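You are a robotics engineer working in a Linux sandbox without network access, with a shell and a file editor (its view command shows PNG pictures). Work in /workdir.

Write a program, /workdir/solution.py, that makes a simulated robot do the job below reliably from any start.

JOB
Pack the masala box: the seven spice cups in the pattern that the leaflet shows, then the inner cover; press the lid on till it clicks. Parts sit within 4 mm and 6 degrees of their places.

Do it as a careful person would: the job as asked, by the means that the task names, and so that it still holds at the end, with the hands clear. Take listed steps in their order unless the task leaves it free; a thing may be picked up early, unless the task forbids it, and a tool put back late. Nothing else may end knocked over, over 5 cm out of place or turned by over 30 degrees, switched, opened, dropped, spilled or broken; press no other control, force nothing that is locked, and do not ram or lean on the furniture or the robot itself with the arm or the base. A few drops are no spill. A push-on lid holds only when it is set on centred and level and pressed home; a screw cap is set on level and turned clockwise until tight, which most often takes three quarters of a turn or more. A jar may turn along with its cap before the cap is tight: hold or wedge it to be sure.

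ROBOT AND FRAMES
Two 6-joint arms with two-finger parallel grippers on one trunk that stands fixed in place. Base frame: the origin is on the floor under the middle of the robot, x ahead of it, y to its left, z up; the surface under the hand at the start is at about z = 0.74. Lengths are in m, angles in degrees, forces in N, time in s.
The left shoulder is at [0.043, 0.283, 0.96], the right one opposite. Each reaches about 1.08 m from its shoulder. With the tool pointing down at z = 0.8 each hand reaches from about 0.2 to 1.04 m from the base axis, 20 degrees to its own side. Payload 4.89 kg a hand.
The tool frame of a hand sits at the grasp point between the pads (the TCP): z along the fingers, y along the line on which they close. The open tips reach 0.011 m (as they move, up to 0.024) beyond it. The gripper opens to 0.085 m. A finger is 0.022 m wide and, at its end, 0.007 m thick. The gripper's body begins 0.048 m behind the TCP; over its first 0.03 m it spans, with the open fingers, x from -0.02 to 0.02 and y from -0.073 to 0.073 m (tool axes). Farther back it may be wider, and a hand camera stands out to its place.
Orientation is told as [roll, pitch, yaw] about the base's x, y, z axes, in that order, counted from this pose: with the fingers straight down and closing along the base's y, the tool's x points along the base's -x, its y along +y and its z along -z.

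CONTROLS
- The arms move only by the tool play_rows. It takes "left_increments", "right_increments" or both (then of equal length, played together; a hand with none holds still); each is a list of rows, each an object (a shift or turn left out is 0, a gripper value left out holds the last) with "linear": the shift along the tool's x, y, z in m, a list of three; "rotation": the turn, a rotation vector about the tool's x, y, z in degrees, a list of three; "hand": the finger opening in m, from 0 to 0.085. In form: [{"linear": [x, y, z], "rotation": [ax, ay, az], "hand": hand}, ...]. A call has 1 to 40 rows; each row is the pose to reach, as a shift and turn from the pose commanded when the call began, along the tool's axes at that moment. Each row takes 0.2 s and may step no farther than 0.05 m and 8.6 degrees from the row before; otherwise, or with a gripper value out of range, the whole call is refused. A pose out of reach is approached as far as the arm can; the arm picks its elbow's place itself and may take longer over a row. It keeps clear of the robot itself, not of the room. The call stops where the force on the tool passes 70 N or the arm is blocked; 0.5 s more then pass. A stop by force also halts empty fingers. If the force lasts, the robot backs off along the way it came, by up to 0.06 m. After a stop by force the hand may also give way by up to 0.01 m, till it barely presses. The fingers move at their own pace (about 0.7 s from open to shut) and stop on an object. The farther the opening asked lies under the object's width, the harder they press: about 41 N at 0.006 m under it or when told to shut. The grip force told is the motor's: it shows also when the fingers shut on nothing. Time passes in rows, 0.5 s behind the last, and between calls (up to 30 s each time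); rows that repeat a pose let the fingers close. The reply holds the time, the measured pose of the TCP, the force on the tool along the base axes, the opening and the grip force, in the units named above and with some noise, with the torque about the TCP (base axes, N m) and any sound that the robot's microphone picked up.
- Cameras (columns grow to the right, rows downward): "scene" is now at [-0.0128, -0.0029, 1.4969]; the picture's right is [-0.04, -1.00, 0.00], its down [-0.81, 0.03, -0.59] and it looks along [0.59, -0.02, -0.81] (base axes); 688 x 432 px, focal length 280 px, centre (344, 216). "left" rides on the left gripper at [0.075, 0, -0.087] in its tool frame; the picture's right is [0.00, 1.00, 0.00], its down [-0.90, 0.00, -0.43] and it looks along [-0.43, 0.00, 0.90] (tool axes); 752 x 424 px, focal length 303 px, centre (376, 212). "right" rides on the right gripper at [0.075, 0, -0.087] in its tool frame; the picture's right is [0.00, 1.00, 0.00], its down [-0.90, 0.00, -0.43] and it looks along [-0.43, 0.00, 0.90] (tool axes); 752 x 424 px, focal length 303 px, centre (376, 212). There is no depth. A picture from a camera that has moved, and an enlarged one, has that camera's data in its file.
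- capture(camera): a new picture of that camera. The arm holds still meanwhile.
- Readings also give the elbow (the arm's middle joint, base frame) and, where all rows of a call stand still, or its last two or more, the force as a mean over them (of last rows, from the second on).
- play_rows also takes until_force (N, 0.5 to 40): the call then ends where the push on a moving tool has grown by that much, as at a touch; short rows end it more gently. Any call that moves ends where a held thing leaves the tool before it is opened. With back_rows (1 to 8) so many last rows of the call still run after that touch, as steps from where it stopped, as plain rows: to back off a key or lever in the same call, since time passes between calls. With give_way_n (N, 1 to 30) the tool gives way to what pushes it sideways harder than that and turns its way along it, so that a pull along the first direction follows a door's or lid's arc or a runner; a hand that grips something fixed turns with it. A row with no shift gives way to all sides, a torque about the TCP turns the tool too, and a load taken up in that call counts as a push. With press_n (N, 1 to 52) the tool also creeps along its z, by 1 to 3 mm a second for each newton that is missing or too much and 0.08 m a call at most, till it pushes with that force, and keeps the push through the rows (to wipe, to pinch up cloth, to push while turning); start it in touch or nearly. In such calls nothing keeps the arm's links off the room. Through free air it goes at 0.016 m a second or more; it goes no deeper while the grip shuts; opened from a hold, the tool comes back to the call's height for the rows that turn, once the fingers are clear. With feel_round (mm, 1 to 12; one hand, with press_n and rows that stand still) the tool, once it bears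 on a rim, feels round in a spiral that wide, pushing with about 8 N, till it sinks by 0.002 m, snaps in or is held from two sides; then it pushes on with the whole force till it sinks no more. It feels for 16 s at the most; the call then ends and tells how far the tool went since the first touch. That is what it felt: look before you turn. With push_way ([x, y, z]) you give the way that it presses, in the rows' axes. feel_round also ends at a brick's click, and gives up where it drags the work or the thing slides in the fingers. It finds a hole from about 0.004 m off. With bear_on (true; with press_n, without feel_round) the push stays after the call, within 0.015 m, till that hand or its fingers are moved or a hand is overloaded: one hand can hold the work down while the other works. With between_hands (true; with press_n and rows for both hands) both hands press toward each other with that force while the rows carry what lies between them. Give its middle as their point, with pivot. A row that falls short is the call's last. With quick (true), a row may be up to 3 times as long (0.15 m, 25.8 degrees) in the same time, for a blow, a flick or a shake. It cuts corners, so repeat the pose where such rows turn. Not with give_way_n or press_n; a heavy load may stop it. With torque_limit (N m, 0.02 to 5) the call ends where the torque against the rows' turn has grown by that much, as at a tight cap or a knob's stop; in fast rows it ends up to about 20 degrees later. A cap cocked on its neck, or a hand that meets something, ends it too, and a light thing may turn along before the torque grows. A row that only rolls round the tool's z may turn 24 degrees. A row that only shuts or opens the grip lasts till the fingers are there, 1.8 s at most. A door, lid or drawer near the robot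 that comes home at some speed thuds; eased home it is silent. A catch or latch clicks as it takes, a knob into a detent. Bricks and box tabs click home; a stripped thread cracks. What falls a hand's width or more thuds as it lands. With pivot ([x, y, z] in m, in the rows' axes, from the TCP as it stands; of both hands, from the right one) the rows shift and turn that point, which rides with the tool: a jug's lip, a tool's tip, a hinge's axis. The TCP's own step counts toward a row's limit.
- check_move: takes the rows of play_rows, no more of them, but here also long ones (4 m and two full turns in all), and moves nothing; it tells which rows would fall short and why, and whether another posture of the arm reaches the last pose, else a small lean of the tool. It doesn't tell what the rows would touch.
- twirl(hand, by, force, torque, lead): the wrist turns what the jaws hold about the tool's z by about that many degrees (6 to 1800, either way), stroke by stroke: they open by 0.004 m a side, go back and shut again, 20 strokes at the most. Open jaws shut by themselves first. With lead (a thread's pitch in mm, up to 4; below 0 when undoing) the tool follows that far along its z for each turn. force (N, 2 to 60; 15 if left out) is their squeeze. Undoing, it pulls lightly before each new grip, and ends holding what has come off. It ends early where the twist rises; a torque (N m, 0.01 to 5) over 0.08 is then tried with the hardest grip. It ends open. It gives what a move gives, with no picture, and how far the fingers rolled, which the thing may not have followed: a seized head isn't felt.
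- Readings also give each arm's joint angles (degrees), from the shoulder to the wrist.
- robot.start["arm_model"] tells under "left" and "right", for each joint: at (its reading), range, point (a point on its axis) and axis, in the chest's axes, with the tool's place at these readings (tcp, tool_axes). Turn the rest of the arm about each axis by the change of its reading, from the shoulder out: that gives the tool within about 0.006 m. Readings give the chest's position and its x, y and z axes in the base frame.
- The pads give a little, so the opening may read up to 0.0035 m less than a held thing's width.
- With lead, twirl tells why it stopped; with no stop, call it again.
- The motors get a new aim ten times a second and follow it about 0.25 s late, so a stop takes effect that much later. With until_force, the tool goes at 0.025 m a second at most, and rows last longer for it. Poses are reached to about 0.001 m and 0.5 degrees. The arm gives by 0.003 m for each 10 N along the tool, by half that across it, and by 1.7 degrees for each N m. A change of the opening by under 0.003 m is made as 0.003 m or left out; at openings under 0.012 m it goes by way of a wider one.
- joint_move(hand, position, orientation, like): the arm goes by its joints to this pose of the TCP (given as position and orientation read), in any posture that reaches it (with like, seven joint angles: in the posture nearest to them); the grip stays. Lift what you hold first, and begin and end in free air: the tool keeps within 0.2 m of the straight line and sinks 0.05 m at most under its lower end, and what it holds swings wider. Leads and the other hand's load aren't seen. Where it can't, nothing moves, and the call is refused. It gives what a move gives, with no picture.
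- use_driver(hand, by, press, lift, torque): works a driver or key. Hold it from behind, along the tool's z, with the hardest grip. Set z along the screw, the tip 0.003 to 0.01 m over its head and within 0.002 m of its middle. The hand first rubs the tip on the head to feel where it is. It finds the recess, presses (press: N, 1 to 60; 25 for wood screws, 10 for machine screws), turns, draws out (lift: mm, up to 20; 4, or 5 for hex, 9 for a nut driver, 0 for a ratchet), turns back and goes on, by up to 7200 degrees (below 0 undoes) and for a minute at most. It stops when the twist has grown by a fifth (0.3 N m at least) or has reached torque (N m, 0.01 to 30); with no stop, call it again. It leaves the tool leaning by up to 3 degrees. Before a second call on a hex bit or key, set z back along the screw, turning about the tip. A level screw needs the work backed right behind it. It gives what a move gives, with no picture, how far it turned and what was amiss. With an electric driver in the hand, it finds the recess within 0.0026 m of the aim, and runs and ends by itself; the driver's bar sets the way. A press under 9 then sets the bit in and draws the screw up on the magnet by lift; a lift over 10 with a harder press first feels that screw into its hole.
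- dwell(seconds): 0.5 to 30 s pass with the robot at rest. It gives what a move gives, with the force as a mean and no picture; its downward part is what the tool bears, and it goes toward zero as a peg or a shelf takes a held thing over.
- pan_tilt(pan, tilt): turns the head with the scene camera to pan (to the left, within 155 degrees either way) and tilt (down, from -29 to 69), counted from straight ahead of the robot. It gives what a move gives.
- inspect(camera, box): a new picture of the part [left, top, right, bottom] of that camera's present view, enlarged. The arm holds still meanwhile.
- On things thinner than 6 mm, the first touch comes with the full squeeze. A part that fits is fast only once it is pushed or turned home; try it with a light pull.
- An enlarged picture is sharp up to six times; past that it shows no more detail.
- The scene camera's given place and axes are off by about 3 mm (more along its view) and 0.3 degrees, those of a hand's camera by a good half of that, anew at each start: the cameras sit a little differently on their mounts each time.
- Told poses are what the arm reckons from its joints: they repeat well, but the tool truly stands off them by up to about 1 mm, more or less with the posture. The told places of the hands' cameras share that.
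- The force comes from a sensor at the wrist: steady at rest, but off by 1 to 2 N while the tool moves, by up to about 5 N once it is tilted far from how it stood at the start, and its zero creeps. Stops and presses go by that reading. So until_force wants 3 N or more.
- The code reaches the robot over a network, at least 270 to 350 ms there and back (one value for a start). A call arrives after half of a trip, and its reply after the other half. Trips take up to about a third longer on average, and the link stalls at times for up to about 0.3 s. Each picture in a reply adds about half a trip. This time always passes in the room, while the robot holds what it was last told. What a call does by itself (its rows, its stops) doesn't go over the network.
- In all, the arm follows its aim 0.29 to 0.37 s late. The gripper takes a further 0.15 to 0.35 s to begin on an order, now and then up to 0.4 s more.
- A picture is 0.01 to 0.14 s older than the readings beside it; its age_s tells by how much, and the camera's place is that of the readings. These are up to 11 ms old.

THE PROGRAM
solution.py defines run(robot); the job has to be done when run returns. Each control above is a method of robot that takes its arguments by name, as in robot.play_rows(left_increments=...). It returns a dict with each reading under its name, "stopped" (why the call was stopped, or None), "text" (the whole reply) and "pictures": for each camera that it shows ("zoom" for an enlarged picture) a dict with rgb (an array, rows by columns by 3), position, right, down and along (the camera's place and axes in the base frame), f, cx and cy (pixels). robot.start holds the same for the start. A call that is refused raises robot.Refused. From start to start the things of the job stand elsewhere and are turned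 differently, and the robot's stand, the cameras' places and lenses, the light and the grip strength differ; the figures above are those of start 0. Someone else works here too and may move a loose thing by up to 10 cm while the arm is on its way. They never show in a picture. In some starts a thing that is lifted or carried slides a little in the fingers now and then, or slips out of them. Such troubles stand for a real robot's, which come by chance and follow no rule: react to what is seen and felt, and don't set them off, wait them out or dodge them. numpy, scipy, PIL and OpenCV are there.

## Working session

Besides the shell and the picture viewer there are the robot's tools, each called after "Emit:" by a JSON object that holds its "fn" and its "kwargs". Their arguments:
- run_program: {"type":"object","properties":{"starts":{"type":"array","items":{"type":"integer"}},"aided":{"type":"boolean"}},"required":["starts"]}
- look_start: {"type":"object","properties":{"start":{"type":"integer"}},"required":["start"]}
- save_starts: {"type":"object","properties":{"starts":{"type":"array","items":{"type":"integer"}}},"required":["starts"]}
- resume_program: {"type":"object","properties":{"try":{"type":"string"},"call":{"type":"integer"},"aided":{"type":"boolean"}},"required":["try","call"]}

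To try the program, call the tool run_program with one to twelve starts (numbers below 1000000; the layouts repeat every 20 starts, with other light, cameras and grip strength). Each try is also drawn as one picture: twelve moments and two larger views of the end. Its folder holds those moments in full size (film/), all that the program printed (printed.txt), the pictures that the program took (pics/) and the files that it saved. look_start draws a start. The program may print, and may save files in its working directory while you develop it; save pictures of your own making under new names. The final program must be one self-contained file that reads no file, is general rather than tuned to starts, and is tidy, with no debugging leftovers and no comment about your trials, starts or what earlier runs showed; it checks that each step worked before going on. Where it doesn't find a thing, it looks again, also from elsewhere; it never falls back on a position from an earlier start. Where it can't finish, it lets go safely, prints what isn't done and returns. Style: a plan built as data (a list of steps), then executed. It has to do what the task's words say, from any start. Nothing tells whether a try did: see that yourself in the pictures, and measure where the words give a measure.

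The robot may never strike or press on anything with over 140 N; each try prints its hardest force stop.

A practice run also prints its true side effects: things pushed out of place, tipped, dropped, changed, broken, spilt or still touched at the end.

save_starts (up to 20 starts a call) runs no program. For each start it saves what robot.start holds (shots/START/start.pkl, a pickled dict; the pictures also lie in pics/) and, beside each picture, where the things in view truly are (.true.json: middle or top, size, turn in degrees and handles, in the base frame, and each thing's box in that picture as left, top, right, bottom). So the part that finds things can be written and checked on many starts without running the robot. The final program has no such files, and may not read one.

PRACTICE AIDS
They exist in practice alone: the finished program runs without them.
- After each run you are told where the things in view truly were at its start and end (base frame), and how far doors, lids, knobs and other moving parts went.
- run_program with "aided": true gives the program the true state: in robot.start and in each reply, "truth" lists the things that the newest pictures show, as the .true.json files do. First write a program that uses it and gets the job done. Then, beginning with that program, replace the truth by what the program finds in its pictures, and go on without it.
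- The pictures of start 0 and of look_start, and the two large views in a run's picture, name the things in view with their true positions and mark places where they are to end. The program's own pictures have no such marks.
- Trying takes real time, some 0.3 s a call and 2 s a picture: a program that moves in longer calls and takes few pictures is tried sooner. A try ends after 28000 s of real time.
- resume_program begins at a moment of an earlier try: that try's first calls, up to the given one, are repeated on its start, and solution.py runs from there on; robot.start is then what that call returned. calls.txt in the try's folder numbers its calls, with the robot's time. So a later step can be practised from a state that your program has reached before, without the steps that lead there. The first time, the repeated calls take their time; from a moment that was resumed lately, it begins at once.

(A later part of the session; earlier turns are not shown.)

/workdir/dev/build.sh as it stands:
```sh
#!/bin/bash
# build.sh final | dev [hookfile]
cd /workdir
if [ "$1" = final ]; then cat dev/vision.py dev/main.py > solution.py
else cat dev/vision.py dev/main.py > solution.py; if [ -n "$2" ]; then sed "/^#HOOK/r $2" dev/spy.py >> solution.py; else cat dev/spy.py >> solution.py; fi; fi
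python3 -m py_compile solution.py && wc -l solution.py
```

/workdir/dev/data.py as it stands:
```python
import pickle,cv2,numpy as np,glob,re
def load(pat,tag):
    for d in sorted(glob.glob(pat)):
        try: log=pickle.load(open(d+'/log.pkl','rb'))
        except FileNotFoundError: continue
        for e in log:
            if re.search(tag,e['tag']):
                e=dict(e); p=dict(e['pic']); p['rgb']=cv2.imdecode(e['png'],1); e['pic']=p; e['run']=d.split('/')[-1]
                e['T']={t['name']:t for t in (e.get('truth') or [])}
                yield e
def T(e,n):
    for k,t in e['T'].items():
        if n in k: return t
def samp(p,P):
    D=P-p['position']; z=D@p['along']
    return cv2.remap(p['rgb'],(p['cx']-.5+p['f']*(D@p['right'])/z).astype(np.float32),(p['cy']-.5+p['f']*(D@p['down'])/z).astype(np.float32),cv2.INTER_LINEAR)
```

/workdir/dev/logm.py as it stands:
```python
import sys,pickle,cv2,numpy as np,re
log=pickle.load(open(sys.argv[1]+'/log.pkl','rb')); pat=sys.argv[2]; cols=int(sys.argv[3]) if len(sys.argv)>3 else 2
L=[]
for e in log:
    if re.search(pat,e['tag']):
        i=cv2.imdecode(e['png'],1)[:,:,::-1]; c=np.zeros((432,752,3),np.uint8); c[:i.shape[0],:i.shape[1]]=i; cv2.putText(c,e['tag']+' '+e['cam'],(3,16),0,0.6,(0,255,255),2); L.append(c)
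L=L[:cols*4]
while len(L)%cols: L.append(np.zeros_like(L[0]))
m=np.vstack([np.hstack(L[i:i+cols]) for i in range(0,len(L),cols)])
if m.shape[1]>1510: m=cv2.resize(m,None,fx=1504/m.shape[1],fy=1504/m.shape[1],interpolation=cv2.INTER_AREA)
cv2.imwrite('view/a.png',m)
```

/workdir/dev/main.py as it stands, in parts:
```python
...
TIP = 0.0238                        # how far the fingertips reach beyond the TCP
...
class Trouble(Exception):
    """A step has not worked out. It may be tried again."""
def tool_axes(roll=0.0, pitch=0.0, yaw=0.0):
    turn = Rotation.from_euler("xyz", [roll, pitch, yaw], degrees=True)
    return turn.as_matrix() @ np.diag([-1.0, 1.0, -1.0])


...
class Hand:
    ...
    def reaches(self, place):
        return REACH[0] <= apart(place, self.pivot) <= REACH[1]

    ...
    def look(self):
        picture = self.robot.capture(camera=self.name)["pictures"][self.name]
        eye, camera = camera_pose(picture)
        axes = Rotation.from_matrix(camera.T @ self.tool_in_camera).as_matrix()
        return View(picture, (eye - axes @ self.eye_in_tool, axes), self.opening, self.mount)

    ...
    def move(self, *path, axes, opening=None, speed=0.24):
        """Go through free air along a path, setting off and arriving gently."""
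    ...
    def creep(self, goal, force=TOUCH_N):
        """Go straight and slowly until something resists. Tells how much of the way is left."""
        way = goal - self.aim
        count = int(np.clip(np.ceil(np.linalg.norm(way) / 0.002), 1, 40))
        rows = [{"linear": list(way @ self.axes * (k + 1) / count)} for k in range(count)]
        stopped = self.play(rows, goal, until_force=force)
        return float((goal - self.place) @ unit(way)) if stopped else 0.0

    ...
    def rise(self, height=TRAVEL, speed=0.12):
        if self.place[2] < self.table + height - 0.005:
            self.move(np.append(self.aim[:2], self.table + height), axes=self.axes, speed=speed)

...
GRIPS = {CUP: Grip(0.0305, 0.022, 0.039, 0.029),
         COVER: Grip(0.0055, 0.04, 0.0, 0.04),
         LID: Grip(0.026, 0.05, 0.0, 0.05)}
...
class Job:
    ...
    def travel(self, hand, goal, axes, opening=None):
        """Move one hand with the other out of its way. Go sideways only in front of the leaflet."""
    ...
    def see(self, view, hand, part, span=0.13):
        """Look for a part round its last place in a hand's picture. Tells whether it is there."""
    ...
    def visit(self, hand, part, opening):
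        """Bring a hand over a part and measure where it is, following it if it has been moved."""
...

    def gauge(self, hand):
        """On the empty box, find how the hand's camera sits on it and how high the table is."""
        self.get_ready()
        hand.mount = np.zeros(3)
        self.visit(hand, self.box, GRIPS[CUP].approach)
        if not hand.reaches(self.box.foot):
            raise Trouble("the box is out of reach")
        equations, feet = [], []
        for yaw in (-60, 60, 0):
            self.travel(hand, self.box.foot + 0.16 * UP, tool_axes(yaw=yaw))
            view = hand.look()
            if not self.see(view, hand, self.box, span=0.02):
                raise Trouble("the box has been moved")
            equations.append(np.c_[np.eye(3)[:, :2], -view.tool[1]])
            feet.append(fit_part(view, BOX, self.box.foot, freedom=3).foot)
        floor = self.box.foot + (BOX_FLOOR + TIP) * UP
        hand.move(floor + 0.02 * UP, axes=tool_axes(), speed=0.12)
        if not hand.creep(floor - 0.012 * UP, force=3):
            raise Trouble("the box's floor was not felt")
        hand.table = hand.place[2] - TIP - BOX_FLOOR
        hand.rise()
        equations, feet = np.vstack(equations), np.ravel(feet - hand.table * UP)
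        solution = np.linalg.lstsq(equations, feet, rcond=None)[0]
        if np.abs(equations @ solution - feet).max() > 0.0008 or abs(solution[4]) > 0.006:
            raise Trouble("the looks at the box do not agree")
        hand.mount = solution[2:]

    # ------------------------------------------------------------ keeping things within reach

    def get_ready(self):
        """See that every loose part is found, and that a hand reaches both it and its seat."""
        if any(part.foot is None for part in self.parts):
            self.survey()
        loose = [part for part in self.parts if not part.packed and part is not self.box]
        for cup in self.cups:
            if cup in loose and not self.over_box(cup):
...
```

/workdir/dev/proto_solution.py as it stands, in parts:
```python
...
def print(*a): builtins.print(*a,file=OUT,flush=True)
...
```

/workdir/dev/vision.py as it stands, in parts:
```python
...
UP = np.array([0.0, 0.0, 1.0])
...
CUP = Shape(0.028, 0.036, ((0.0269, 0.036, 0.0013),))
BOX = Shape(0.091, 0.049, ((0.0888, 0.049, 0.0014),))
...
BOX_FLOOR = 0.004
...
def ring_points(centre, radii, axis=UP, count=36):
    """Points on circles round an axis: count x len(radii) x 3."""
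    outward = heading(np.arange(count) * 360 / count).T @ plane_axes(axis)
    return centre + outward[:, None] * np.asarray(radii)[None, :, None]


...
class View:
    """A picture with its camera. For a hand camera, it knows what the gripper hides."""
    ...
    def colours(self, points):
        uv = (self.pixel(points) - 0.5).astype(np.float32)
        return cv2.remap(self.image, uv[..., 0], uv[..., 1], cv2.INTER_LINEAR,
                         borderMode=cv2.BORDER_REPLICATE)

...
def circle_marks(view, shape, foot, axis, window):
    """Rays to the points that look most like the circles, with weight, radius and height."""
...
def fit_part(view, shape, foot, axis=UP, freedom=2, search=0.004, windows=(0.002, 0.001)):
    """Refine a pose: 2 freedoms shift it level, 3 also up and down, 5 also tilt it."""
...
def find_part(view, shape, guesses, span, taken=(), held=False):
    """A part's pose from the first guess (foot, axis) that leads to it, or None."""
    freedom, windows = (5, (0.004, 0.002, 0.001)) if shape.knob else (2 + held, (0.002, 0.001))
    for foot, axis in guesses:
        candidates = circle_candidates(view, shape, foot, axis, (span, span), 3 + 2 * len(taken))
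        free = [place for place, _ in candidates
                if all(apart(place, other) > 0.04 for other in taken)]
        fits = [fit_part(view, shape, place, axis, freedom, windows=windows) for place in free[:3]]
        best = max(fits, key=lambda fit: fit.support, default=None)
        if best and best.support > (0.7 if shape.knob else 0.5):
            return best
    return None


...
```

View /workdir/view/a.png

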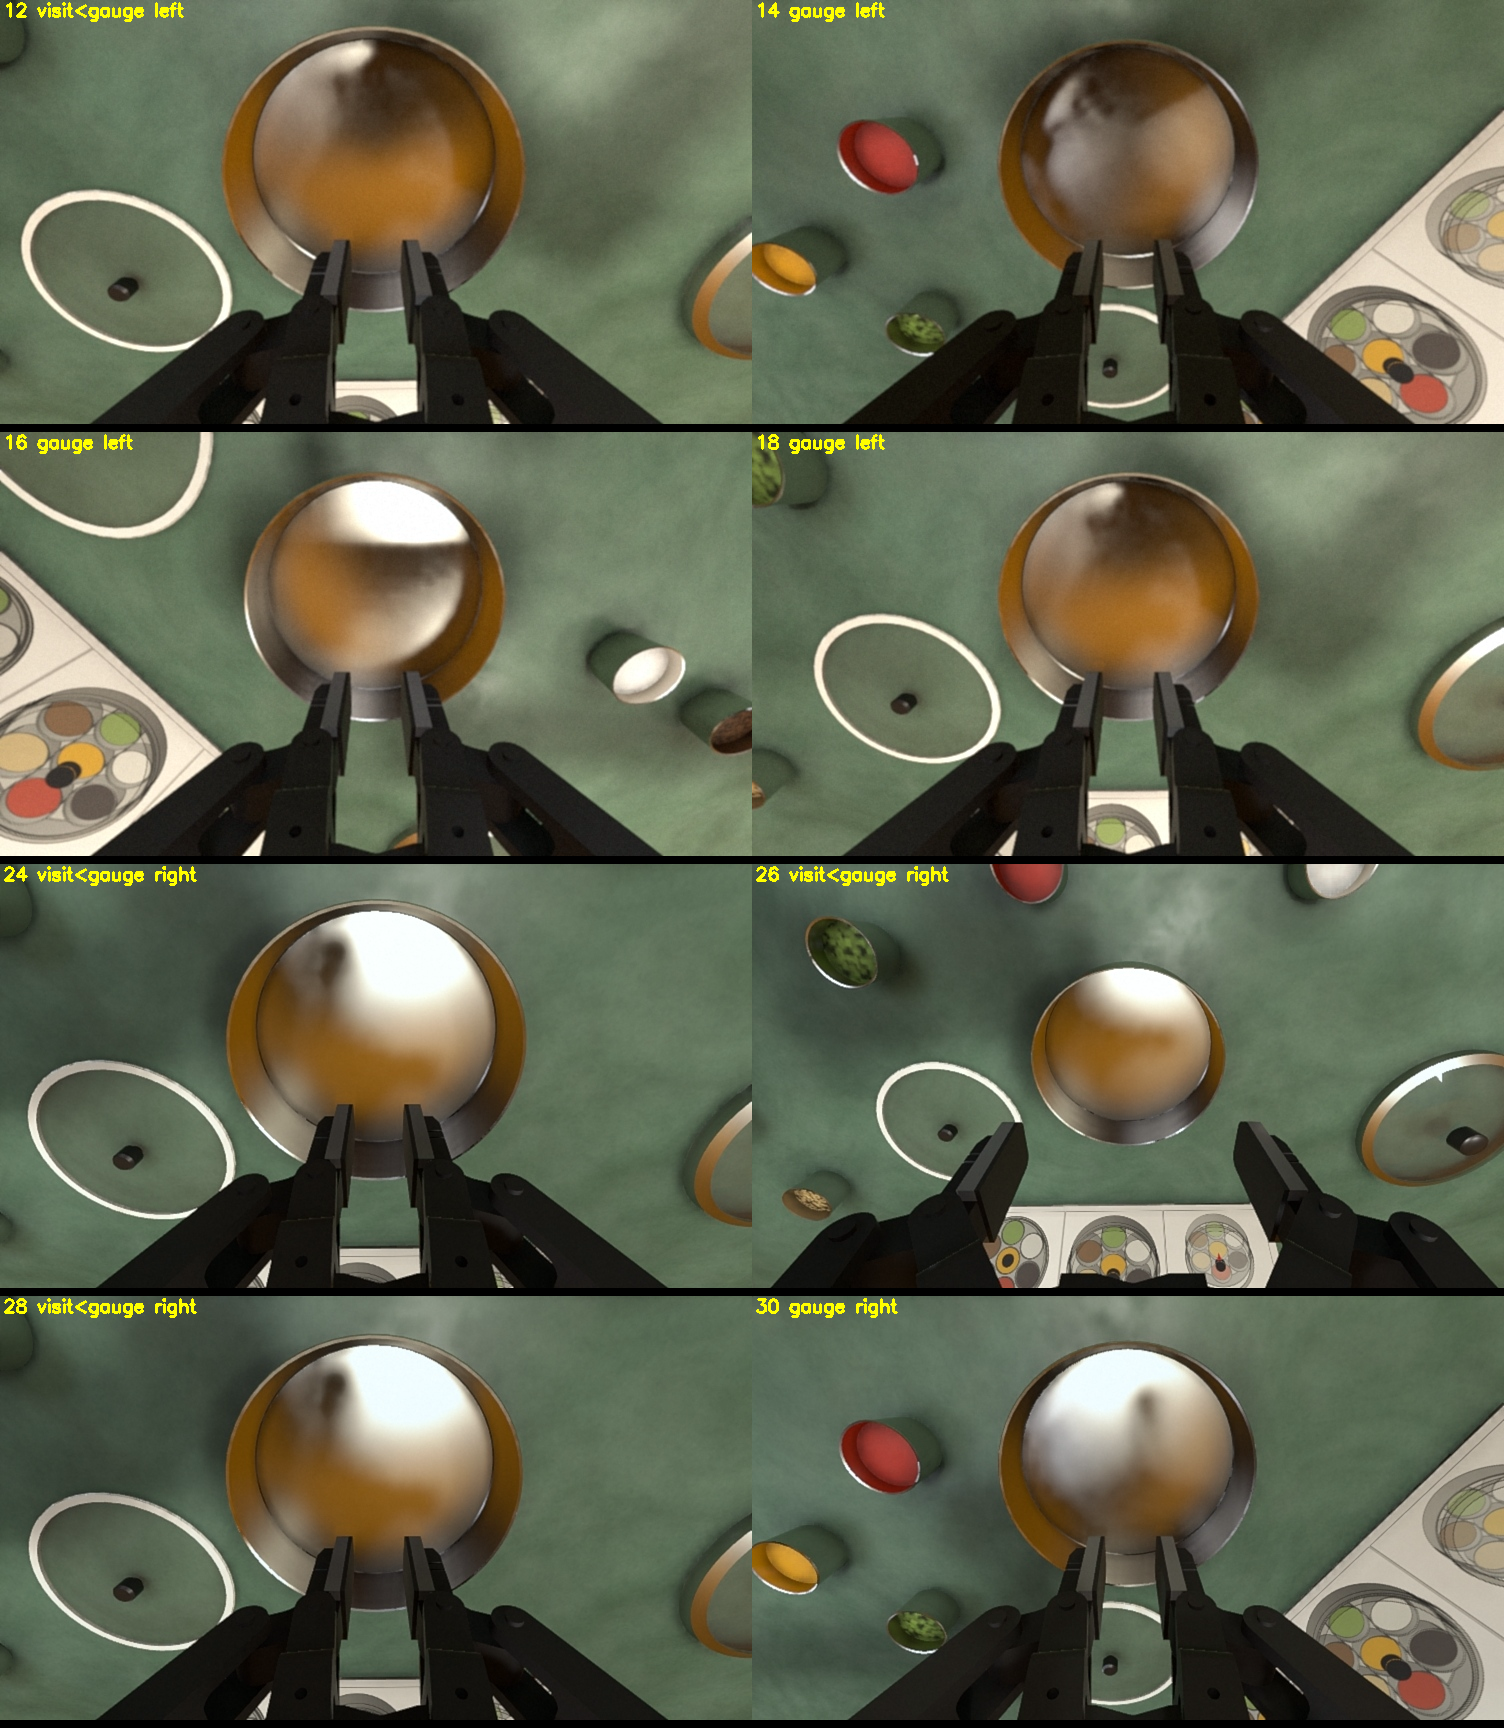

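```bash
cd /workdir && cat > dev/pol2.py <<'E'
import sys; sys.path.insert(0,'dev')
from data import *; from vision import *
R0=np.diag([-1.,1.,-1.])
def mk(e,m=None):
    h=e['cam']; st=e['state']; R=Rotation.from_euler('xyz',st[h+'_orientation'],degrees=True).as_matrix()@R0
    return View(e['pic'],(np.array(st[h+'_position']),R),st[h+'_opening'],m)
if __name__=='__main__':
  L=[]
  for e in list(load('runs/012_start0','gauge'))[:8]+list(load('runs/008_start1[12]','calib'))[::4]:
    if e['cam']=='scene': continue
    v=mk(e); c=np.array([*T(e,'round masala')['centre'][:2],0.74]); f=fit_part(v,BOX,c,freedom=3)
    print(e['run'],e['tag'],e['cam'],np.round((f.foot-c)*1e3,1),round(f.support,2))
    P=ring_points(f.foot+0.049*UP,0.0888+np.arange(-0.005,0.005,0.0001),count=720).transpose(1,0,2)
    im=(v.colours(P)**2*255).astype(np.uint8); im[50,::12]=(0,255,255)
    mk_,_=circle_marks(v,BOX,f.foot,UP,0.001)
    for r in mk_:
        p=v.eye+r[:3]*(f.foot[2]+0.049-v.eye[2])/r[2]-f.foot; a=np.degrees(np.arctan2(p[1],p[0]))%360
        cv2.circle(im,(int(a*2),int(round((np.hypot(*p[:2])-0.0838)/0.0001))),1,(255,0,255),-1)
    L.append(np.pad(im,((0,4),(0,6),(0,0)),constant_values=255))
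  cv2.imwrite('view/a.png',np.vstack([np.hstack(L[i:i+2]) for i in range(0,len(L)-1,2)])[:,:,::-1])
E
python3 dev/pol2.py
```

```text
012_start0 12 visit<gauge left [ 1.3  1.5 -0.9] 0.89
012_start0 14 gauge left [ 1.   1.4 -1. ] 0.86
012_start0 16 gauge left [ 1.2  1.7 -1. ] 0.75
012_start0 18 gauge left [ 1.1  1.7 -1. ] 0.78
012_start0 24 visit<gauge right [ 0.8  1.4 -2.1] 0.91
012_start0 26 visit<gauge right [ 0.9  1.8 -1.8] 0.66
012_start0 28 visit<gauge right [ 0.7  1.3 -1.8] 0.8
012_start0 30 gauge right [ 1.3 -0.1 -1.8] 0.89
008_start11 calib left [ 0.7 -2.7 -1.6] 0.77
008_start11 calib right [ 1.5 -0.8 -0.8] 0.88
008_start12 calib left [-0.1 -1.7 -1.9] 0.84
008_start12 calib right [ 0.2  0.5 -0.4] 0.91
```

View /workdir/view/a.png

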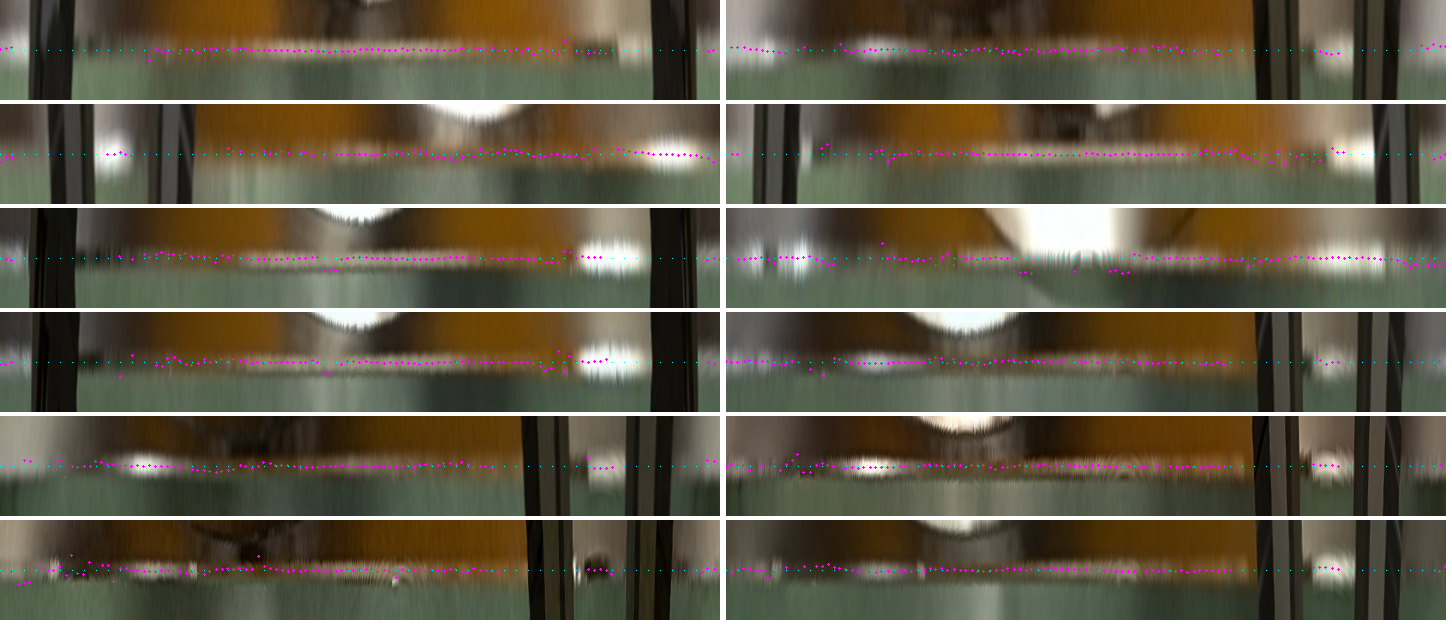

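```bash
cd /workdir && python3 - <<'E'
s=open('dev/vision.py').read()
s=s.replace('''    freedom, windows = (5, (0.004, 0.002, 0.001)) if shape.knob else (2 + held, (0.002, 0.001))
''','''    freedom = 5 if shape.knob else 3 if held or shape is BOX else 2
    windows = (0.004, 0.002, 0.001) if shape.knob else (0.002, 0.001)
''')
s=s.replace('''        best = max(fits, key=lambda fit: fit.support, default=None)
''','''        fits = [fit for fit in fits if shape is not BOX or abs(fit.foot[2] - foot[2]) < 0.007]
        best = max(fits, key=lambda fit: fit.support, default=None)
''')
open('dev/vision.py','w').write(s)
s=open('dev/main.py').read()
s=s.replace("feet.append(fit_part(view, BOX, self.box.foot, freedom=3).foot)","feet.append(self.box.foot)")
s=s.replace("self.travel(hand, self.box.foot + 0.16 * UP, tool_axes(yaw=yaw))","self.travel(hand, self.box.foot + 0.15 * UP, tool_axes(yaw=yaw))")
open('dev/main.py','w').write(s)
E
dev/build.sh dev
```

```text
1108 solution.py
```

Emit:
{"fn": "run_program", "kwargs": {"starts": [0], "aided": true}}

```text
start 0: the program ran to its end; ended at 102 s after 54 calls; force stops 0; side effects: none; picture: runs/013_start0/film.png
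truly, at the start (base frame, m): round masala box middle [0.599, -0.044, 0.764], turned -94.0 degrees; turmeric cup middle [0.383, -0.262, 0.758], turned -4.0 degrees; chilli powder cup middle [0.436, -0.119, 0.758], turned 132.0 degrees; mustard seed cup middle [0.67, -0.517, 0.758], turned -120.0 degrees; salt cup middle [0.433, 0.116, 0.758], turned -103.0 degrees; cardamom cup middle [0.5, -0.282, 0.758], turned -6.0 degrees; cumin cup middle [0.368, 0.222, 0.758], turned -54.0 degrees; coriander seed cup middle [0.791, -0.445, 0.758], turned -69.0 degrees; white-rimmed inner cover middle [0.699, -0.258, 0.749], turned -93.0 degrees; domed masala box lid middle [0.694, 0.331, 0.763], turned -70.0 degrees; masala box leaflet middle [0.924, -0.063, 0.873], turned -89.0 degrees
truly, at the end (base frame, m): round masala box middle [0.67, -0.059, 0.764], turned -95.0 degrees; turmeric cup middle [0.383, -0.262, 0.758], turned -4.0 degrees; chilli powder cup middle [0.436, -0.119, 0.758], turned 132.0 degrees; mustard seed cup middle [0.67, -0.517, 0.758], turned -120.0 degrees; salt cup middle [0.433, 0.116, 0.758], turned -103.0 degrees; cardamom cup middle [0.5, -0.282, 0.758], turned -6.0 degrees; cumin cup middle [0.368, 0.222, 0.758], turned -54.0 degrees; coriander seed cup middle [0.791, -0.445, 0.758], turned -69.0 degrees; white-rimmed inner cover middle [0.699, -0.258, 0.749], turned -93.0 degrees; domed masala box lid middle [0.694, 0.331, 0.763], turned -70.0 degrees
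gauge the left hand: the looks at the box do not agree
gauge the left hand: the box is not where it was
gauge the left hand: the box has been moved
gauge the left hand: the box is not where it was
gauge the left hand: the box has been moved
gauge the left hand: the box is not where it was
Not done: gauge the left hand; gauge the right hand; set cup no. 1 in its place; set cup no. 2 in its place; set cup no. 3 in its place; set cup no. 4 in its place; set cup no. 5 in its place; set cup no. 6 in its place; set cup no. 7 in its place; check the pattern; lay the inner cover on the cups; set the lid on; press the lid till it clicks; take the hands clear
```

```bash
cd /workdir && cut -c1-170 runs/013_start0/out.txt | sed 's/stopped in row.*/STOP/' | awk 'NR<48' ; echo ...; cut -c1-170 runs/013_start0/out.txt | sed 's/stopped in row.*/STOP/' | tail -48; grep -h "PLACED\|TROUBLE" runs/013_start0/out.txt
```

```text
STEP #0 0s read the leaflet
STEP #5 6.9s find the parts
   MATCH [5 4 6 1 2 0 3] margin 0.94 2 0
STEP #10 10.1s gauge the left hand
      see #12 box sup 0.91 at [0.6001, -0.0422, 0.739] tilt 0.0 err [ 1.1  1.8 -0.5] true tilt 0 0.1s
      see #14 box sup 0.93 at [0.5999, -0.0427, 0.7389] tilt 0.0 err [ 0.9  1.3 -0.6] true tilt 0 0.1s
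      see #16 box sup 0.83 at [0.5999, -0.0423, 0.7389] tilt 0.0 err [ 0.9  1.7 -0.6] true tilt 0 0.1s
      see #18 box sup 0.93 at [0.6001, -0.0423, 0.7393] tilt 0.0 err [ 1.1  1.7 -0.2] true tilt 0 0.1s
   ~moved round masala box [0.599, -0.044, 0.764] [0.67, -0.059, 0.764] -94.0 -95.0 0
   #20 38.4s creep<gauge [0.6006, -0.0428, 0.7744] [0.1, 0.0, -0.1] F [-0.2, -0.3, 1.1] M [0.04, 0.0, 0.01] 0.022 ['STOP
TROUBLE gauge the left hand the looks at the box do not agree
   mount [0. 0. 0.] 0.7466
STEP #21 40.7s make safe
STEP #21 40.7s gauge the left hand
      see #23 box NONE 0.1s
      see #25 box NONE 0.1s
TROUBLE gauge the left hand the box is not where it was
   mount [0. 0. 0.] 0.7466
STEP #25 44.2s make safe
STEP #25 44.2s gauge the left hand
      see #33 box sup 0.64 at [0.6713, -0.0574, 0.7397] tilt 0.0 err [1.3 1.6 0.2] true tilt 0 0.1s
      see #35 box NONE 0.1s
TROUBLE gauge the left hand the box has been moved
   mount [0. 0. 0.] 0.7466
STEP #35 63.7s make safe
STEP #35 63.7s gauge the left hand
      see #37 box NONE 0.1s
      see #39 box NONE 0.2s
TROUBLE gauge the left hand the box is not where it was
   mount [0. 0. 0.] 0.7466
STEP #39 70.5s make safe
STEP #39 70.5s gauge the left hand
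      see #47 box sup 0.53 at [0.6713, -0.0569, 0.7407] tilt 0.0 err [1.3 2.1 1.2] true tilt 0 0.1s
      see #49 box NONE 0.1s
TROUBLE gauge the left hand the box has been moved
   mount [0. 0. 0.] 0.7466
STEP #49 90.3s make safe
STEP #49 90.3s gauge the left hand
      see #51 box NONE 0.1s
      see #53 box NONE 0.1s
TROUBLE gauge the left hand the box is not where it was
   mount [0. 0. 0.] 0.7466
STEP #53 96.6s make safe
STEP #53 96.6s take the hands clear
RESULT chil 298.1/0 cori 348.1/0 cumi 429.2/0 card 249.5/0 salt 242.6/0 must 509.1/0 turm 351.5/0 whit 201.1/0 dome 390.7/0 [0.74, 0.786]
...
STEP #0 0s read the leaflet
STEP #5 6.9s find the parts
   MATCH [5 4 6 1 2 0 3] margin 0.94 2 0
STEP #10 10.1s gauge the left hand
      see #12 box sup 0.91 at [0.6001, -0.0422, 0.739] tilt 0.0 err [ 1.1  1.8 -0.5] true tilt 0 0.1s
      see #14 box sup 0.93 at [0.5999, -0.0427, 0.7389] tilt 0.0 err [ 0.9  1.3 -0.6] true tilt 0 0.1s
      see #16 box sup 0.83 at [0.5999, -0.0423, 0.7389] tilt 0.0 err [ 0.9  1.7 -0.6] true tilt 0 0.1s
      see #18 box sup 0.93 at [0.6001, -0.0423, 0.7393] tilt 0.0 err [ 1.1  1.7 -0.2] true tilt 0 0.1s
   ~moved round masala box [0.599, -0.044, 0.764] [0.67, -0.059, 0.764] -94.0 -95.0 0
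   #20 38.4s creep<gauge [0.6006, -0.0428, 0.7744] [0.1, 0.0, -0.1] F [-0.2, -0.3, 1.1] M [0.04, 0.0, 0.01] 0.022 ['STOP
TROUBLE gauge the left hand the looks at the box do not agree
   mount [0. 0. 0.] 0.7466
STEP #21 40.7s make safe
STEP #21 40.7s gauge the left hand
      see #23 box NONE 0.1s
      see #25 box NONE 0.1s
TROUBLE gauge the left hand the box is not where it was
   mount [0. 0. 0.] 0.7466
STEP #25 44.2s make safe
STEP #25 44.2s gauge the left hand
      see #33 box sup 0.64 at [0.6713, -0.0574, 0.7397] tilt 0.0 err [1.3 1.6 0.2] true tilt 0 0.1s
      see #35 box NONE 0.1s
TROUBLE gauge the left hand the box has been moved
   mount [0. 0. 0.] 0.7466
STEP #35 63.7s make safe
STEP #35 63.7s gauge the left hand
      see #37 box NONE 0.1s
      see #39 box NONE 0.2s
TROUBLE gauge the left hand the box is not where it was
   mount [0. 0. 0.] 0.7466
STEP #39 70.5s make safe
STEP #39 70.5s gauge the left hand
      see #47 box sup 0.53 at [0.6713, -0.0569, 0.7407] tilt 0.0 err [1.3 2.1 1.2] true tilt 0 0.1s
      see #49 box NONE 0.1s
TROUBLE gauge the left hand the box has been moved
   mount [0. 0. 0.] 0.7466
STEP #49 90.3s make safe
STEP #49 90.3s gauge the left hand
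      see #51 box NONE 0.1s
      see #53 box NONE 0.1s
TROUBLE gauge the left hand the box is not where it was
   mount [0. 0. 0.] 0.7466
STEP #53 96.6s make safe
STEP #53 96.6s take the hands clear
RESULT chil 298.1/0 cori 348.1/0 cumi 429.2/0 card 249.5/0 salt 242.6/0 must 509.1/0 turm 351.5/0 whit 201.1/0 dome 390.7/0 [0.74, 0.786]
TROUBLE gauge the left hand the looks at the box do not agree
TROUBLE gauge the left hand the box is not where it was
TROUBLE gauge the left hand the box has been moved
TROUBLE gauge the left hand the box is not where it was
TROUBLE gauge the left hand the box has been moved
TROUBLE gauge the left hand the box is not where it was
```

```bash
cd /workdir && python3 - <<'E'
s=open('dev/main.py').read()
a=s.index("    def gauge(self, hand):"); b=s.index("    # ------------------------------------------------------------ keeping things within reach")
s=s[:a]+'''    def gauge(self, hand):
        """On the empty box, find how high the table is and how the camera sits on the hand."""
        self.get_ready()
        looks = [(self.visit(hand, self.box, GRIPS[CUP].approach), self.box.foot)]
        if not hand.reaches(self.box.foot):
            raise Trouble("the box is out of reach")
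        floor = self.box.foot + (BOX_FLOOR + TIP) * UP
        hand.move(floor + 0.06 * UP, axes=tool_axes(), speed=0.12)
        if not hand.creep(floor - 0.01 * UP, force=3):
            raise Trouble("the box's floor was not felt")
        table = hand.place[2] - TIP - BOX_FLOOR
        hand.rise()
        for yaw in (-60, 60):
            self.travel(hand, self.box.foot + 0.15 * UP, tool_axes(yaw=yaw))
            view = hand.look()
            if not self.see(view, hand, self.box):
                raise Trouble("the box has been moved")
            looks.append((view, self.box.foot))
        equations = np.vstack([np.c_[np.eye(3)[:, :2], -view.tool[1]] for view, _ in looks])
        feet = np.ravel([foot - table * UP for _, foot in looks])
        solution = np.linalg.lstsq(equations, feet, rcond=None)[0]
        if np.abs(equations @ solution - feet).max() > 0.0008 or abs(solution[4]) > 0.007:
            raise Trouble("the looks at the box do not agree")
        hand.table, hand.mount = table, solution[2:]

'''+s[b:]
open('dev/main.py','w').write(s)
E
cat > dev/o.sh <<'E'
#!/bin/bash
# o.sh RUNPREFIX : short report
for d in /workdir/runs/$1*; do echo "== $(basename $d) $(tail -1 $d/calls.txt)"; grep -h "TROUBLE\|~moved\|RESULT\|MATCH\|mount\|left the tool\|Error\|thud" $d/out.txt | cut -c1-190; echo "   placed:" $(grep -h PLACED $d/out.txt | sed 's/PLACED//; s/[a-z].*//'); done
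E
chmod +x dev/o.sh; dev/build.sh dev
```

```text
1106 solution.py
```

Emit:
{"fn": "run_program", "kwargs": {"starts": [0], "aided": true}}

```text
start 0: the program ran to its end; ended at 488 s after 240 calls; force stops 0; side effects: none; picture: runs/014_start0/film.png
truly, at the start (base frame, m): round masala box middle [0.599, -0.044, 0.764], turned -94.0 degrees; turmeric cup middle [0.383, -0.262, 0.758], turned -4.0 degrees; chilli powder cup middle [0.436, -0.119, 0.758], turned 132.0 degrees; mustard seed cup middle [0.67, -0.517, 0.758], turned -120.0 degrees; salt cup middle [0.433, 0.116, 0.758], turned -103.0 degrees; cardamom cup middle [0.5, -0.282, 0.758], turned -6.0 degrees; cumin cup middle [0.368, 0.222, 0.758], turned -54.0 degrees; coriander seed cup middle [0.791, -0.445, 0.758], turned -69.0 degrees; white-rimmed inner cover middle [0.699, -0.258, 0.749], turned -93.0 degrees; domed masala box lid middle [0.694, 0.331, 0.763], turned -70.0 degrees; masala box leaflet middle [0.924, -0.063, 0.873], turned -89.0 degrees
truly, at the end (base frame, m): round masala box middle [0.599, -0.044, 0.764], turned -94.0 degrees; turmeric cup middle [0.599, -0.043, 0.762], turned -3.0 degrees; chilli powder cup middle [0.657, -0.044, 0.762], turned 131.0 degrees; mustard seed cup middle [0.628, 0.005, 0.762], turned -59.0 degrees; salt cup middle [0.57, 0.006, 0.762], turned -167.0 degrees; cardamom cup middle [0.541, -0.043, 0.762], turned -4.0 degrees; cumin cup middle [0.569, -0.095, 0.762], turned 5.0 degrees; coriander seed cup middle [0.627, -0.093, 0.762], turned -129.0 degrees; white-rimmed inner cover middle [0.699, -0.258, 0.749], turned -93.0 degrees; domed masala box lid middle [0.694, 0.331, 0.763], turned -70.0 degrees
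set cup no. 5 in its place: the cup no. 5 does not lie at its seat
set cup no. 5 in its place: the cup no. 5 does not lie at its seat
set cup no. 5 in its place: the cup no. 5 does not lie at its seat
check the pattern: the cup no. 4 does not lie at its seat
check the pattern: the spices do not lie as the leaflet shows them
check the pattern: the spices do not lie as the leaflet shows them
check the pattern: the spices do not lie as the leaflet shows them
check the pattern: the spices do not lie as the leaflet shows them
check the pattern: the spices do not lie as the leaflet shows them
Not done: check the pattern; lay the inner cover on the cups; set the lid on; press the lid till it clicks; take the hands clear
```

```bash
cd /workdir && dev/o.sh 014; cut -c1-170 runs/014_start0/out.txt | sed 's/stopped in row.*/STOP/' | awk 'NR>14 && NR<36' ; echo ...; cut -c1-170 runs/014_start0/out.txt | sed 's/stopped in row.*/STOP/' | tail -42
```

```text
== 014_start0 240 487.9 s play_rows
   MATCH [5 4 6 1 0 2 3] margin 0.92 2 0
   mount [ 0.4 -0.1 -1.5] 0.7404
   mount [ 1.4 -1.3 -2. ] 0.74
TROUBLE set cup no. 5 in its place the cup no. 5 does not lie at its seat
TROUBLE set cup no. 5 in its place the cup no. 5 does not lie at its seat
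TROUBLE set cup no. 5 in its place the cup no. 5 does not lie at its seat
TROUBLE check the pattern the cup no. 4 does not lie at its seat
   MATCH [2 1 0 3 4 5 6] margin 0.14 2 0
TROUBLE check the pattern the spices do not lie as the leaflet shows them
   MATCH [2 1 0 3 4 5 6] margin 0.11 2 0
TROUBLE check the pattern the spices do not lie as the leaflet shows them
   MATCH [2 1 0 3 4 5 6] margin 0.11 2 0
TROUBLE check the pattern the spices do not lie as the leaflet shows them
   MATCH [2 1 0 3 4 5 6] margin 0.12 2 0
TROUBLE check the pattern the spices do not lie as the leaflet shows them
   MATCH [2 1 0 3 4 5 6] margin 0.11 2 0
TROUBLE check the pattern the spices do not lie as the leaflet shows them
RESULT chil 0.0/0 cori 1.6/0 cumi 1.3/0 card 1.0/0 salt 0.2/0 must 1.2/0 turm 1.0/0 whit 236.2/0 dome 386.8/0 [0.74, 0.786]
   placed: [-1.3 0.7 0.2] [-0.6 -0.1 0.5] [-2. 0. -0.4] [ 0.9 -1.1 -0.2] [-0.3 -1.9 0. ] [-0. -0.1 0.3] [-0.6 0.9 0.2]
   mount [ 1.4 -1.3 -2. ] 0.74
STEP #29 73.1s set cup no. 1 in its place
      see #31 cup sup 0.82 at [0.7898, -0.4451, 0.74] tilt 0.0 err [-1.2 -0.1  0. ] true tilt 0 0.1s
      see #33 cup sup 0.90 at [0.7896, -0.4448, 0.74] tilt 0.0 err [-1.4  0.2  0. ] true tilt 0 0.1s
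   #34 83.5s creep<pick<pack [0.7899, -0.4447, 0.7941] [-0.3, 0.1, -0.1] F [-0.1, -0.1, 1.1] M [0.01, -0.01, 0.01] 0.0216 []
      see #37 cup held sup 0.71 at [0.7908, -0.4444, 0.8023] tilt 0.5 err [ 0.8  0.4 -1.7] true tilt 1 0.0s
      see #39 cup held sup 0.79 at [0.6273, -0.0918, 0.8037] tilt 0.3 err [-0.8 -0.7 -1.3] true tilt 1 0.0s
      see #39 box sup 0.88 at [0.5983, -0.0438, 0.74] tilt 0.0 err [-0.7  0.2  0.5] true tilt 0 0.1s
      see #41 cup held sup 0.76 at [0.6261, -0.095, 0.8044] tilt 0.3 err [ 0.2 -1.  -1.6] true tilt 1 0.0s
      see #41 box sup 0.82 at [0.5987, -0.0438, 0.7398] tilt 0.0 err [-0.3  0.2  0.3] true tilt 0 0.1s
   #42 101.6s creep<set_in<pack [0.6269, -0.0928, 0.8] [-0.3, 0.0, -60.3] F [0.2, -0.4, 0.7] M [0.05, 0.02, 0.02] 0.0396 []
      see #45 box sup 0.90 at [0.5983, -0.0438, 0.7398] tilt 0.0 err [-0.7  0.2  0.3] true tilt 0 0.1s
      see #45 cup sup 0.77 at [0.626, -0.0933, 0.744] tilt 0.0 err [-1.  -0.3  0. ] true tilt 0 0.1s
   PLACED [-1.3  0.7  0.2] coriander seed cup
STEP #45 105.1s set cup no. 2 in its place
      see #48 cup sup 0.88 at [0.3678, 0.2231, 0.7404] tilt 0.0 err [-0.2  1.1  0.4] true tilt 0 0.1s
      see #50 cup sup 0.79 at [0.3679, 0.223, 0.7404] tilt 0.0 err [-0.1  1.   0.4] true tilt 0 0.1s
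   #51 119.0s creep<pick<pack [0.3674, 0.2233, 0.7947] [0.0, -0.1, -0.1] F [-0.2, -0.1, 0.7] M [0.0, -0.03, 0.0] 0.022 []
      see #54 cup held sup 0.82 at [0.368, 0.2239, 0.8035] tilt 0.3 err [ 2.1  0.9 -1.5] true tilt 2 0.0s
      see #56 cup held sup 0.83 at [0.5705, -0.0941, 0.8055] tilt 0.3 err [ 0.5  2.  -0.5] true tilt 2 0.0s
      see #56 box sup 0.61 at [0.5992, -0.0434, 0.7406] tilt 0.0 err [0.2 0.6 1.1] true tilt 0 0.1s
...
      see #233 cup sup 0.88 at [0.5978, -0.0429, 0.744] tilt 0.0 err [-1.2  0.1  0. ] true tilt 0 0.1s
   MATCH [2 1 0 3 4 5 6] margin 0.11 2 0
TROUBLE check the pattern the spices do not lie as the leaflet shows them
STEP #233 475.6s make safe
STEP #233 475.6s check the pattern
      see #235 box sup 0.90 at [0.5986, -0.0438, 0.74] tilt 0.0 err [-0.4  0.2  0.5] true tilt 0 0.1s
      see #235 cup sup 0.96 at [0.6264, -0.0934, 0.744] tilt 0.0 err [-0.6 -0.4  0. ] true tilt 0 0.1s
      see #235 cup sup 0.93 at [0.569, -0.0949, 0.744] tilt 0.0 err [-0.   0.1  0. ] true tilt 0 0.1s
      see #235 cup sup 0.87 at [0.5406, -0.0435, 0.744] tilt 0.0 err [-0.4 -0.5  0. ] true tilt 0 0.1s
      see #235 cup sup 0.81 at [0.5687, 0.0056, 0.744] tilt 0.0 err [-1.3 -0.4  0. ] true tilt 0 0.1s
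      see #235 cup sup 1.00 at [0.6273, 0.0047, 0.744] tilt 0.0 err [-0.7 -0.3  0. ] true tilt 0 0.1s
      see #235 cup sup 1.00 at [0.6568, -0.0438, 0.744] tilt 0.0 err [-0.2  0.2  0. ] true tilt 0 0.1s
      see #235 cup sup 0.85 at [0.598, -0.0428, 0.744] tilt 0.0 err [-1.   0.2  0. ] true tilt 0 0.1s
   MATCH [2 1 0 3 4 5 6] margin 0.11 2 0
TROUBLE check the pattern the spices do not lie as the leaflet shows them
STEP #235 478.0s make safe
STEP #235 478.0s check the pattern
      see #237 box sup 0.91 at [0.5985, -0.0436, 0.7402] tilt 0.0 err [-0.5  0.4  0.7] true tilt 0 0.1s
      see #237 cup sup 0.94 at [0.6263, -0.0932, 0.744] tilt 0.0 err [-0.7 -0.2  0. ] true tilt 0 0.0s
      see #237 cup sup 0.96 at [0.5689, -0.0948, 0.744] tilt 0.0 err [-0.1  0.2  0. ] true tilt 0 0.0s
      see #237 cup sup 0.87 at [0.5405, -0.0434, 0.744] tilt 0.0 err [-0.5 -0.4  0. ] true tilt 0 0.0s
      see #237 cup sup 0.83 at [0.5686, 0.0057, 0.744] tilt 0.0 err [-1.4 -0.3  0. ] true tilt 0 0.1s
      see #237 cup sup 1.00 at [0.6273, 0.0049, 0.744] tilt 0.0 err [-0.7 -0.1  0. ] true tilt 0 0.0s
      see #237 cup sup 0.97 at [0.6567, -0.0436, 0.744] tilt 0.0 err [-0.3  0.4  0. ] true tilt 0 0.1s
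      see #237 cup sup 0.84 at [0.5979, -0.0427, 0.744] tilt 0.0 err [-1.1  0.3  0. ] true tilt 0 0.1s
   MATCH [2 1 0 3 4 5 6] margin 0.12 2 0
TROUBLE check the pattern the spices do not lie as the leaflet shows them
STEP #237 480.2s make safe
STEP #237 480.2s check the pattern
      see #239 box sup 0.88 at [0.5984, -0.0439, 0.7403] tilt 0.0 err [-0.6  0.1  0.8] true tilt 0 0.2s
      see #239 cup sup 0.94 at [0.6262, -0.0935, 0.744] tilt 0.0 err [-0.8 -0.5  0. ] true tilt 0 0.1s
      see #239 cup sup 0.96 at [0.5687, -0.0951, 0.744] tilt 0.0 err [-0.3 -0.1  0. ] true tilt 0 0.1s
      see #239 cup sup 0.88 at [0.5404, -0.0436, 0.744] tilt 0.0 err [-0.6 -0.6  0. ] true tilt 0 0.1s
      see #239 cup sup 0.72 at [0.5685, 0.0055, 0.744] tilt 0.0 err [-1.5 -0.5  0. ] true tilt 0 0.1s
      see #239 cup sup 1.00 at [0.6272, 0.0046, 0.744] tilt 0.0 err [-0.8 -0.4  0. ] true tilt 0 0.1s
      see #239 cup sup 1.00 at [0.6567, -0.0439, 0.744] tilt 0.0 err [-0.3  0.1  0. ] true tilt 0 0.1s
      see #239 cup sup 0.82 at [0.5978, -0.043, 0.744] tilt 0.0 err [-1.2  0.   0. ] true tilt 0 0.1s
   MATCH [2 1 0 3 4 5 6] margin 0.11 2 0
TROUBLE check the pattern the spices do not lie as the leaflet shows them
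STEP #239 482.3s make safe
STEP #239 482.3s take the hands clear
RESULT chil 0.0/0 cori 1.6/0 cumi 1.3/0 card 1.0/0 salt 0.2/0 must 1.2/0 turm 1.0/0 whit 236.2/0 dome 386.8/0 [0.74, 0.786]
```

```bash
cd /workdir && awk '/set cup no. 5/{f=1} /set cup no. 6/{f=0} f' runs/014_start0/out.txt | cut -c1-150 | head -48; python3 dev/logm.py runs/014_start0 '^(23[59]) ' 2
```

```text
STEP #94 207.0s set cup no. 5 in its place
      see #97 cup sup 0.75 at [0.6688, -0.5164, 0.74] tilt 0.0 err [-1.2  0.6  0. ] true tilt 0 0.1s
      see #99 cup sup 0.80 at [0.669, -0.5166, 0.74] tilt 0.0 err [-1.   0.4  0. ] true tilt 0 0.1s
   #100 220.6s creep<pick<pack [0.6688, -0.5164, 0.7944] [-0.1, -0.1, 0.1] F [-0.4, -1.0, 0.6] M [0.12, -0.02, 0.01] 0.022 []
      see #103 cup held sup 0.90 at [0.6721, -0.5169, 0.7983] tilt 0.6 err [ 2.2 -0.  -5.7] true tilt 2 0.0s
      see #105 cup held sup 0.74 at [0.6268, 0.0079, 0.8029] tilt 0.1 err [ 0.8  1.9 -5.1] true tilt 1 0.0s
      see #105 box sup 0.71 at [0.5987, -0.0436, 0.7397] tilt 0.0 err [-0.3  0.4  0.2] true tilt 0 0.1s
      see #107 cup held sup 0.74 at [0.628, 0.0065, 0.8038] tilt 0.1 err [ 1.1  1.5 -5.2] true tilt 2 0.0s
      see #107 box sup 0.75 at [0.5988, -0.044, 0.7397] tilt 0.0 err [-0.2  0.   0.2] true tilt 0 0.1s
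   #108 239.3s creep<set_in<pack [0.6266, 0.0041, 0.803] [0.1, 0.0, 60.1] F [-0.4, 0.4, -1.0] M [-0.07, -0.04, 0.03] 0.04 []
      see #111 box sup 0.87 at [0.5989, -0.0437, 0.7401] tilt 0.0 err [-0.1  0.3  0.6] true tilt 0 0.2s
      see #111 cup sup 0.91 at [0.6252, 0.0015, 0.744] tilt 0.0 err [-0.8 -0.5  0. ] true tilt 0 0.1s
TROUBLE set cup no. 5 in its place the cup no. 5 does not lie at its seat
STEP #111 242.6s make safe
STEP #111 242.6s set cup no. 5 in its place
      see #114 cup sup 0.86 at [0.6265, 0.0026, 0.7444] tilt 0.0 err [0.5 0.6 0.4] true tilt 0 0.1s
      see #116 cup sup 0.55 at [0.6253, 0.0037, 0.7444] tilt 0.0 err [-0.7  1.7  0.4] true tilt 0 0.0s
      see #118 cup sup 0.59 at [0.6257, 0.004, 0.7444] tilt 0.0 err [-0.3  2.   0.4] true tilt 0 0.0s
   #119 261.7s creep<pick<pack [0.6257, 0.004, 0.7991] [-0.3, 0.0, 59.1] F [0.6, -0.4, 0.3] M [0.04, 0.07, 0.01] 0.0223 []
      see #122 cup held sup 0.67 at [0.6256, 0.0068, 0.8026] tilt 0.6 err [ 0.8  3.7 -1.4] true tilt 1 0.0s
      see #122 box sup 0.78 at [0.6001, -0.0427, 0.7403] tilt 0.0 err [1.1 1.3 0.8] true tilt 0 0.1s
      see #124 cup held sup 0.77 at [0.6295, 0.0077, 0.8039] tilt 0.3 err [ 1.6  3.8 -2.1] true tilt 1 0.1s
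      see #124 box sup 0.73 at [0.5999, -0.0424, 0.7405] tilt 0.0 err [0.9 1.6 1. ] true tilt 0 0.1s
      see #126 cup held sup 0.80 at [0.6297, 0.0075, 0.8056] tilt 0.4 err [ 1.6  3.4 -1.4] true tilt 0 0.0s
      see #126 box sup 0.77 at [0.5998, -0.0427, 0.7405] tilt 0.0 err [0.8 1.3 1. ] true tilt 0 0.1s
   #127 276.2s creep<set_in<pack [0.6277, 0.0053, 0.8015] [-0.2, -0.4, 60.1] F [0.0, -0.4, -0.2] M [0.03, 0.0, 0.01] 0.04 []
      see #130 box sup 0.83 at [0.6001, -0.0423, 0.7402] tilt 0.0 err [1.1 1.7 0.7] true tilt 0 0.2s
      see #130 cup sup 0.98 at [0.6277, 0.0061, 0.7444] tilt 0.0 err [0.7 1.1 0.4] true tilt 0 0.1s
TROUBLE set cup no. 5 in its place the cup no. 5 does not lie at its seat
STEP #130 279.6s make safe
STEP #130 279.6s set cup no. 5 in its place
      see #132 cup sup 0.85 at [0.6277, 0.006, 0.7444] tilt 0.0 err [0.7 1.  0.4] true tilt 0 0.1s
      see #134 cup sup 0.62 at [0.6271, 0.007, 0.7444] tilt 0.0 err [0.1 2.  0.4] true tilt 0 0.0s
   #135 290.9s creep<pick<pack [0.6268, 0.007, 0.7987] [0.3, 0.2, 59.9] F [-0.1, -0.4, 0.2] M [0.03, -0.01, 0.01] 0.0223 []
      see #138 cup held sup 0.73 at [0.6268, 0.0093, 0.8023] tilt 0.5 err [ 0.7  3.3 -1.7] true tilt 1 0.0s
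      see #138 box sup 0.80 at [0.5999, -0.0425, 0.7403] tilt 0.0 err [0.9 1.5 0.8] true tilt 0 0.1s
      see #140 cup held sup 0.80 at [0.6299, 0.0091, 0.8006] tilt 0.1 err [ 1.8  4.1 -5.4] true tilt 1 0.0s
      see #140 box sup 0.76 at [0.5998, -0.0426, 0.7403] tilt 0.0 err [0.8 1.4 0.8] true tilt 0 0.1s
      see #142 cup held sup 0.81 at [0.6288, 0.0077, 0.8046] tilt 0.1 err [ 1.8  3.7 -5.4] true tilt 1 0.0s
      see #142 box sup 0.82 at [0.6, -0.0428, 0.7401] tilt 0.0 err [1.  1.2 0.6] true tilt 0 0.1s
   #143 305.1s creep<set_in<pack [0.6275, 0.0047, 0.8046] [-0.1, -0.1, 59.9] F [0.4, -0.2, -0.3] M [0.01, 0.05, 0.0] 0.04 []
      see #146 box sup 0.87 at [0.6001, -0.0425, 0.7405] tilt 0.0 err [1.1 1.5 1. ] true tilt 0 0.1s
      see #146 cup sup 0.99 at [0.6278, 0.0052, 0.7444] tilt 0.0 err [0.8 1.2 0.4] true tilt 0 0.1s
TROUBLE set cup no. 5 in its place the cup no. 5 does not lie at its seat
STEP #146 308.7s make safe
STEP #146 308.7s set cup no. 5 in its place
      see #148 cup sup 0.88 at [0.6275, 0.005, 0.7444] tilt 0.0 err [0.5 1.  0.4] true tilt 0 0.1s
      see #150 cup sup 0.54 at [0.6277, 0.0054, 0.7444] tilt 0.0 err [0.7 1.4 0.4] true tilt 0 0.1s
```

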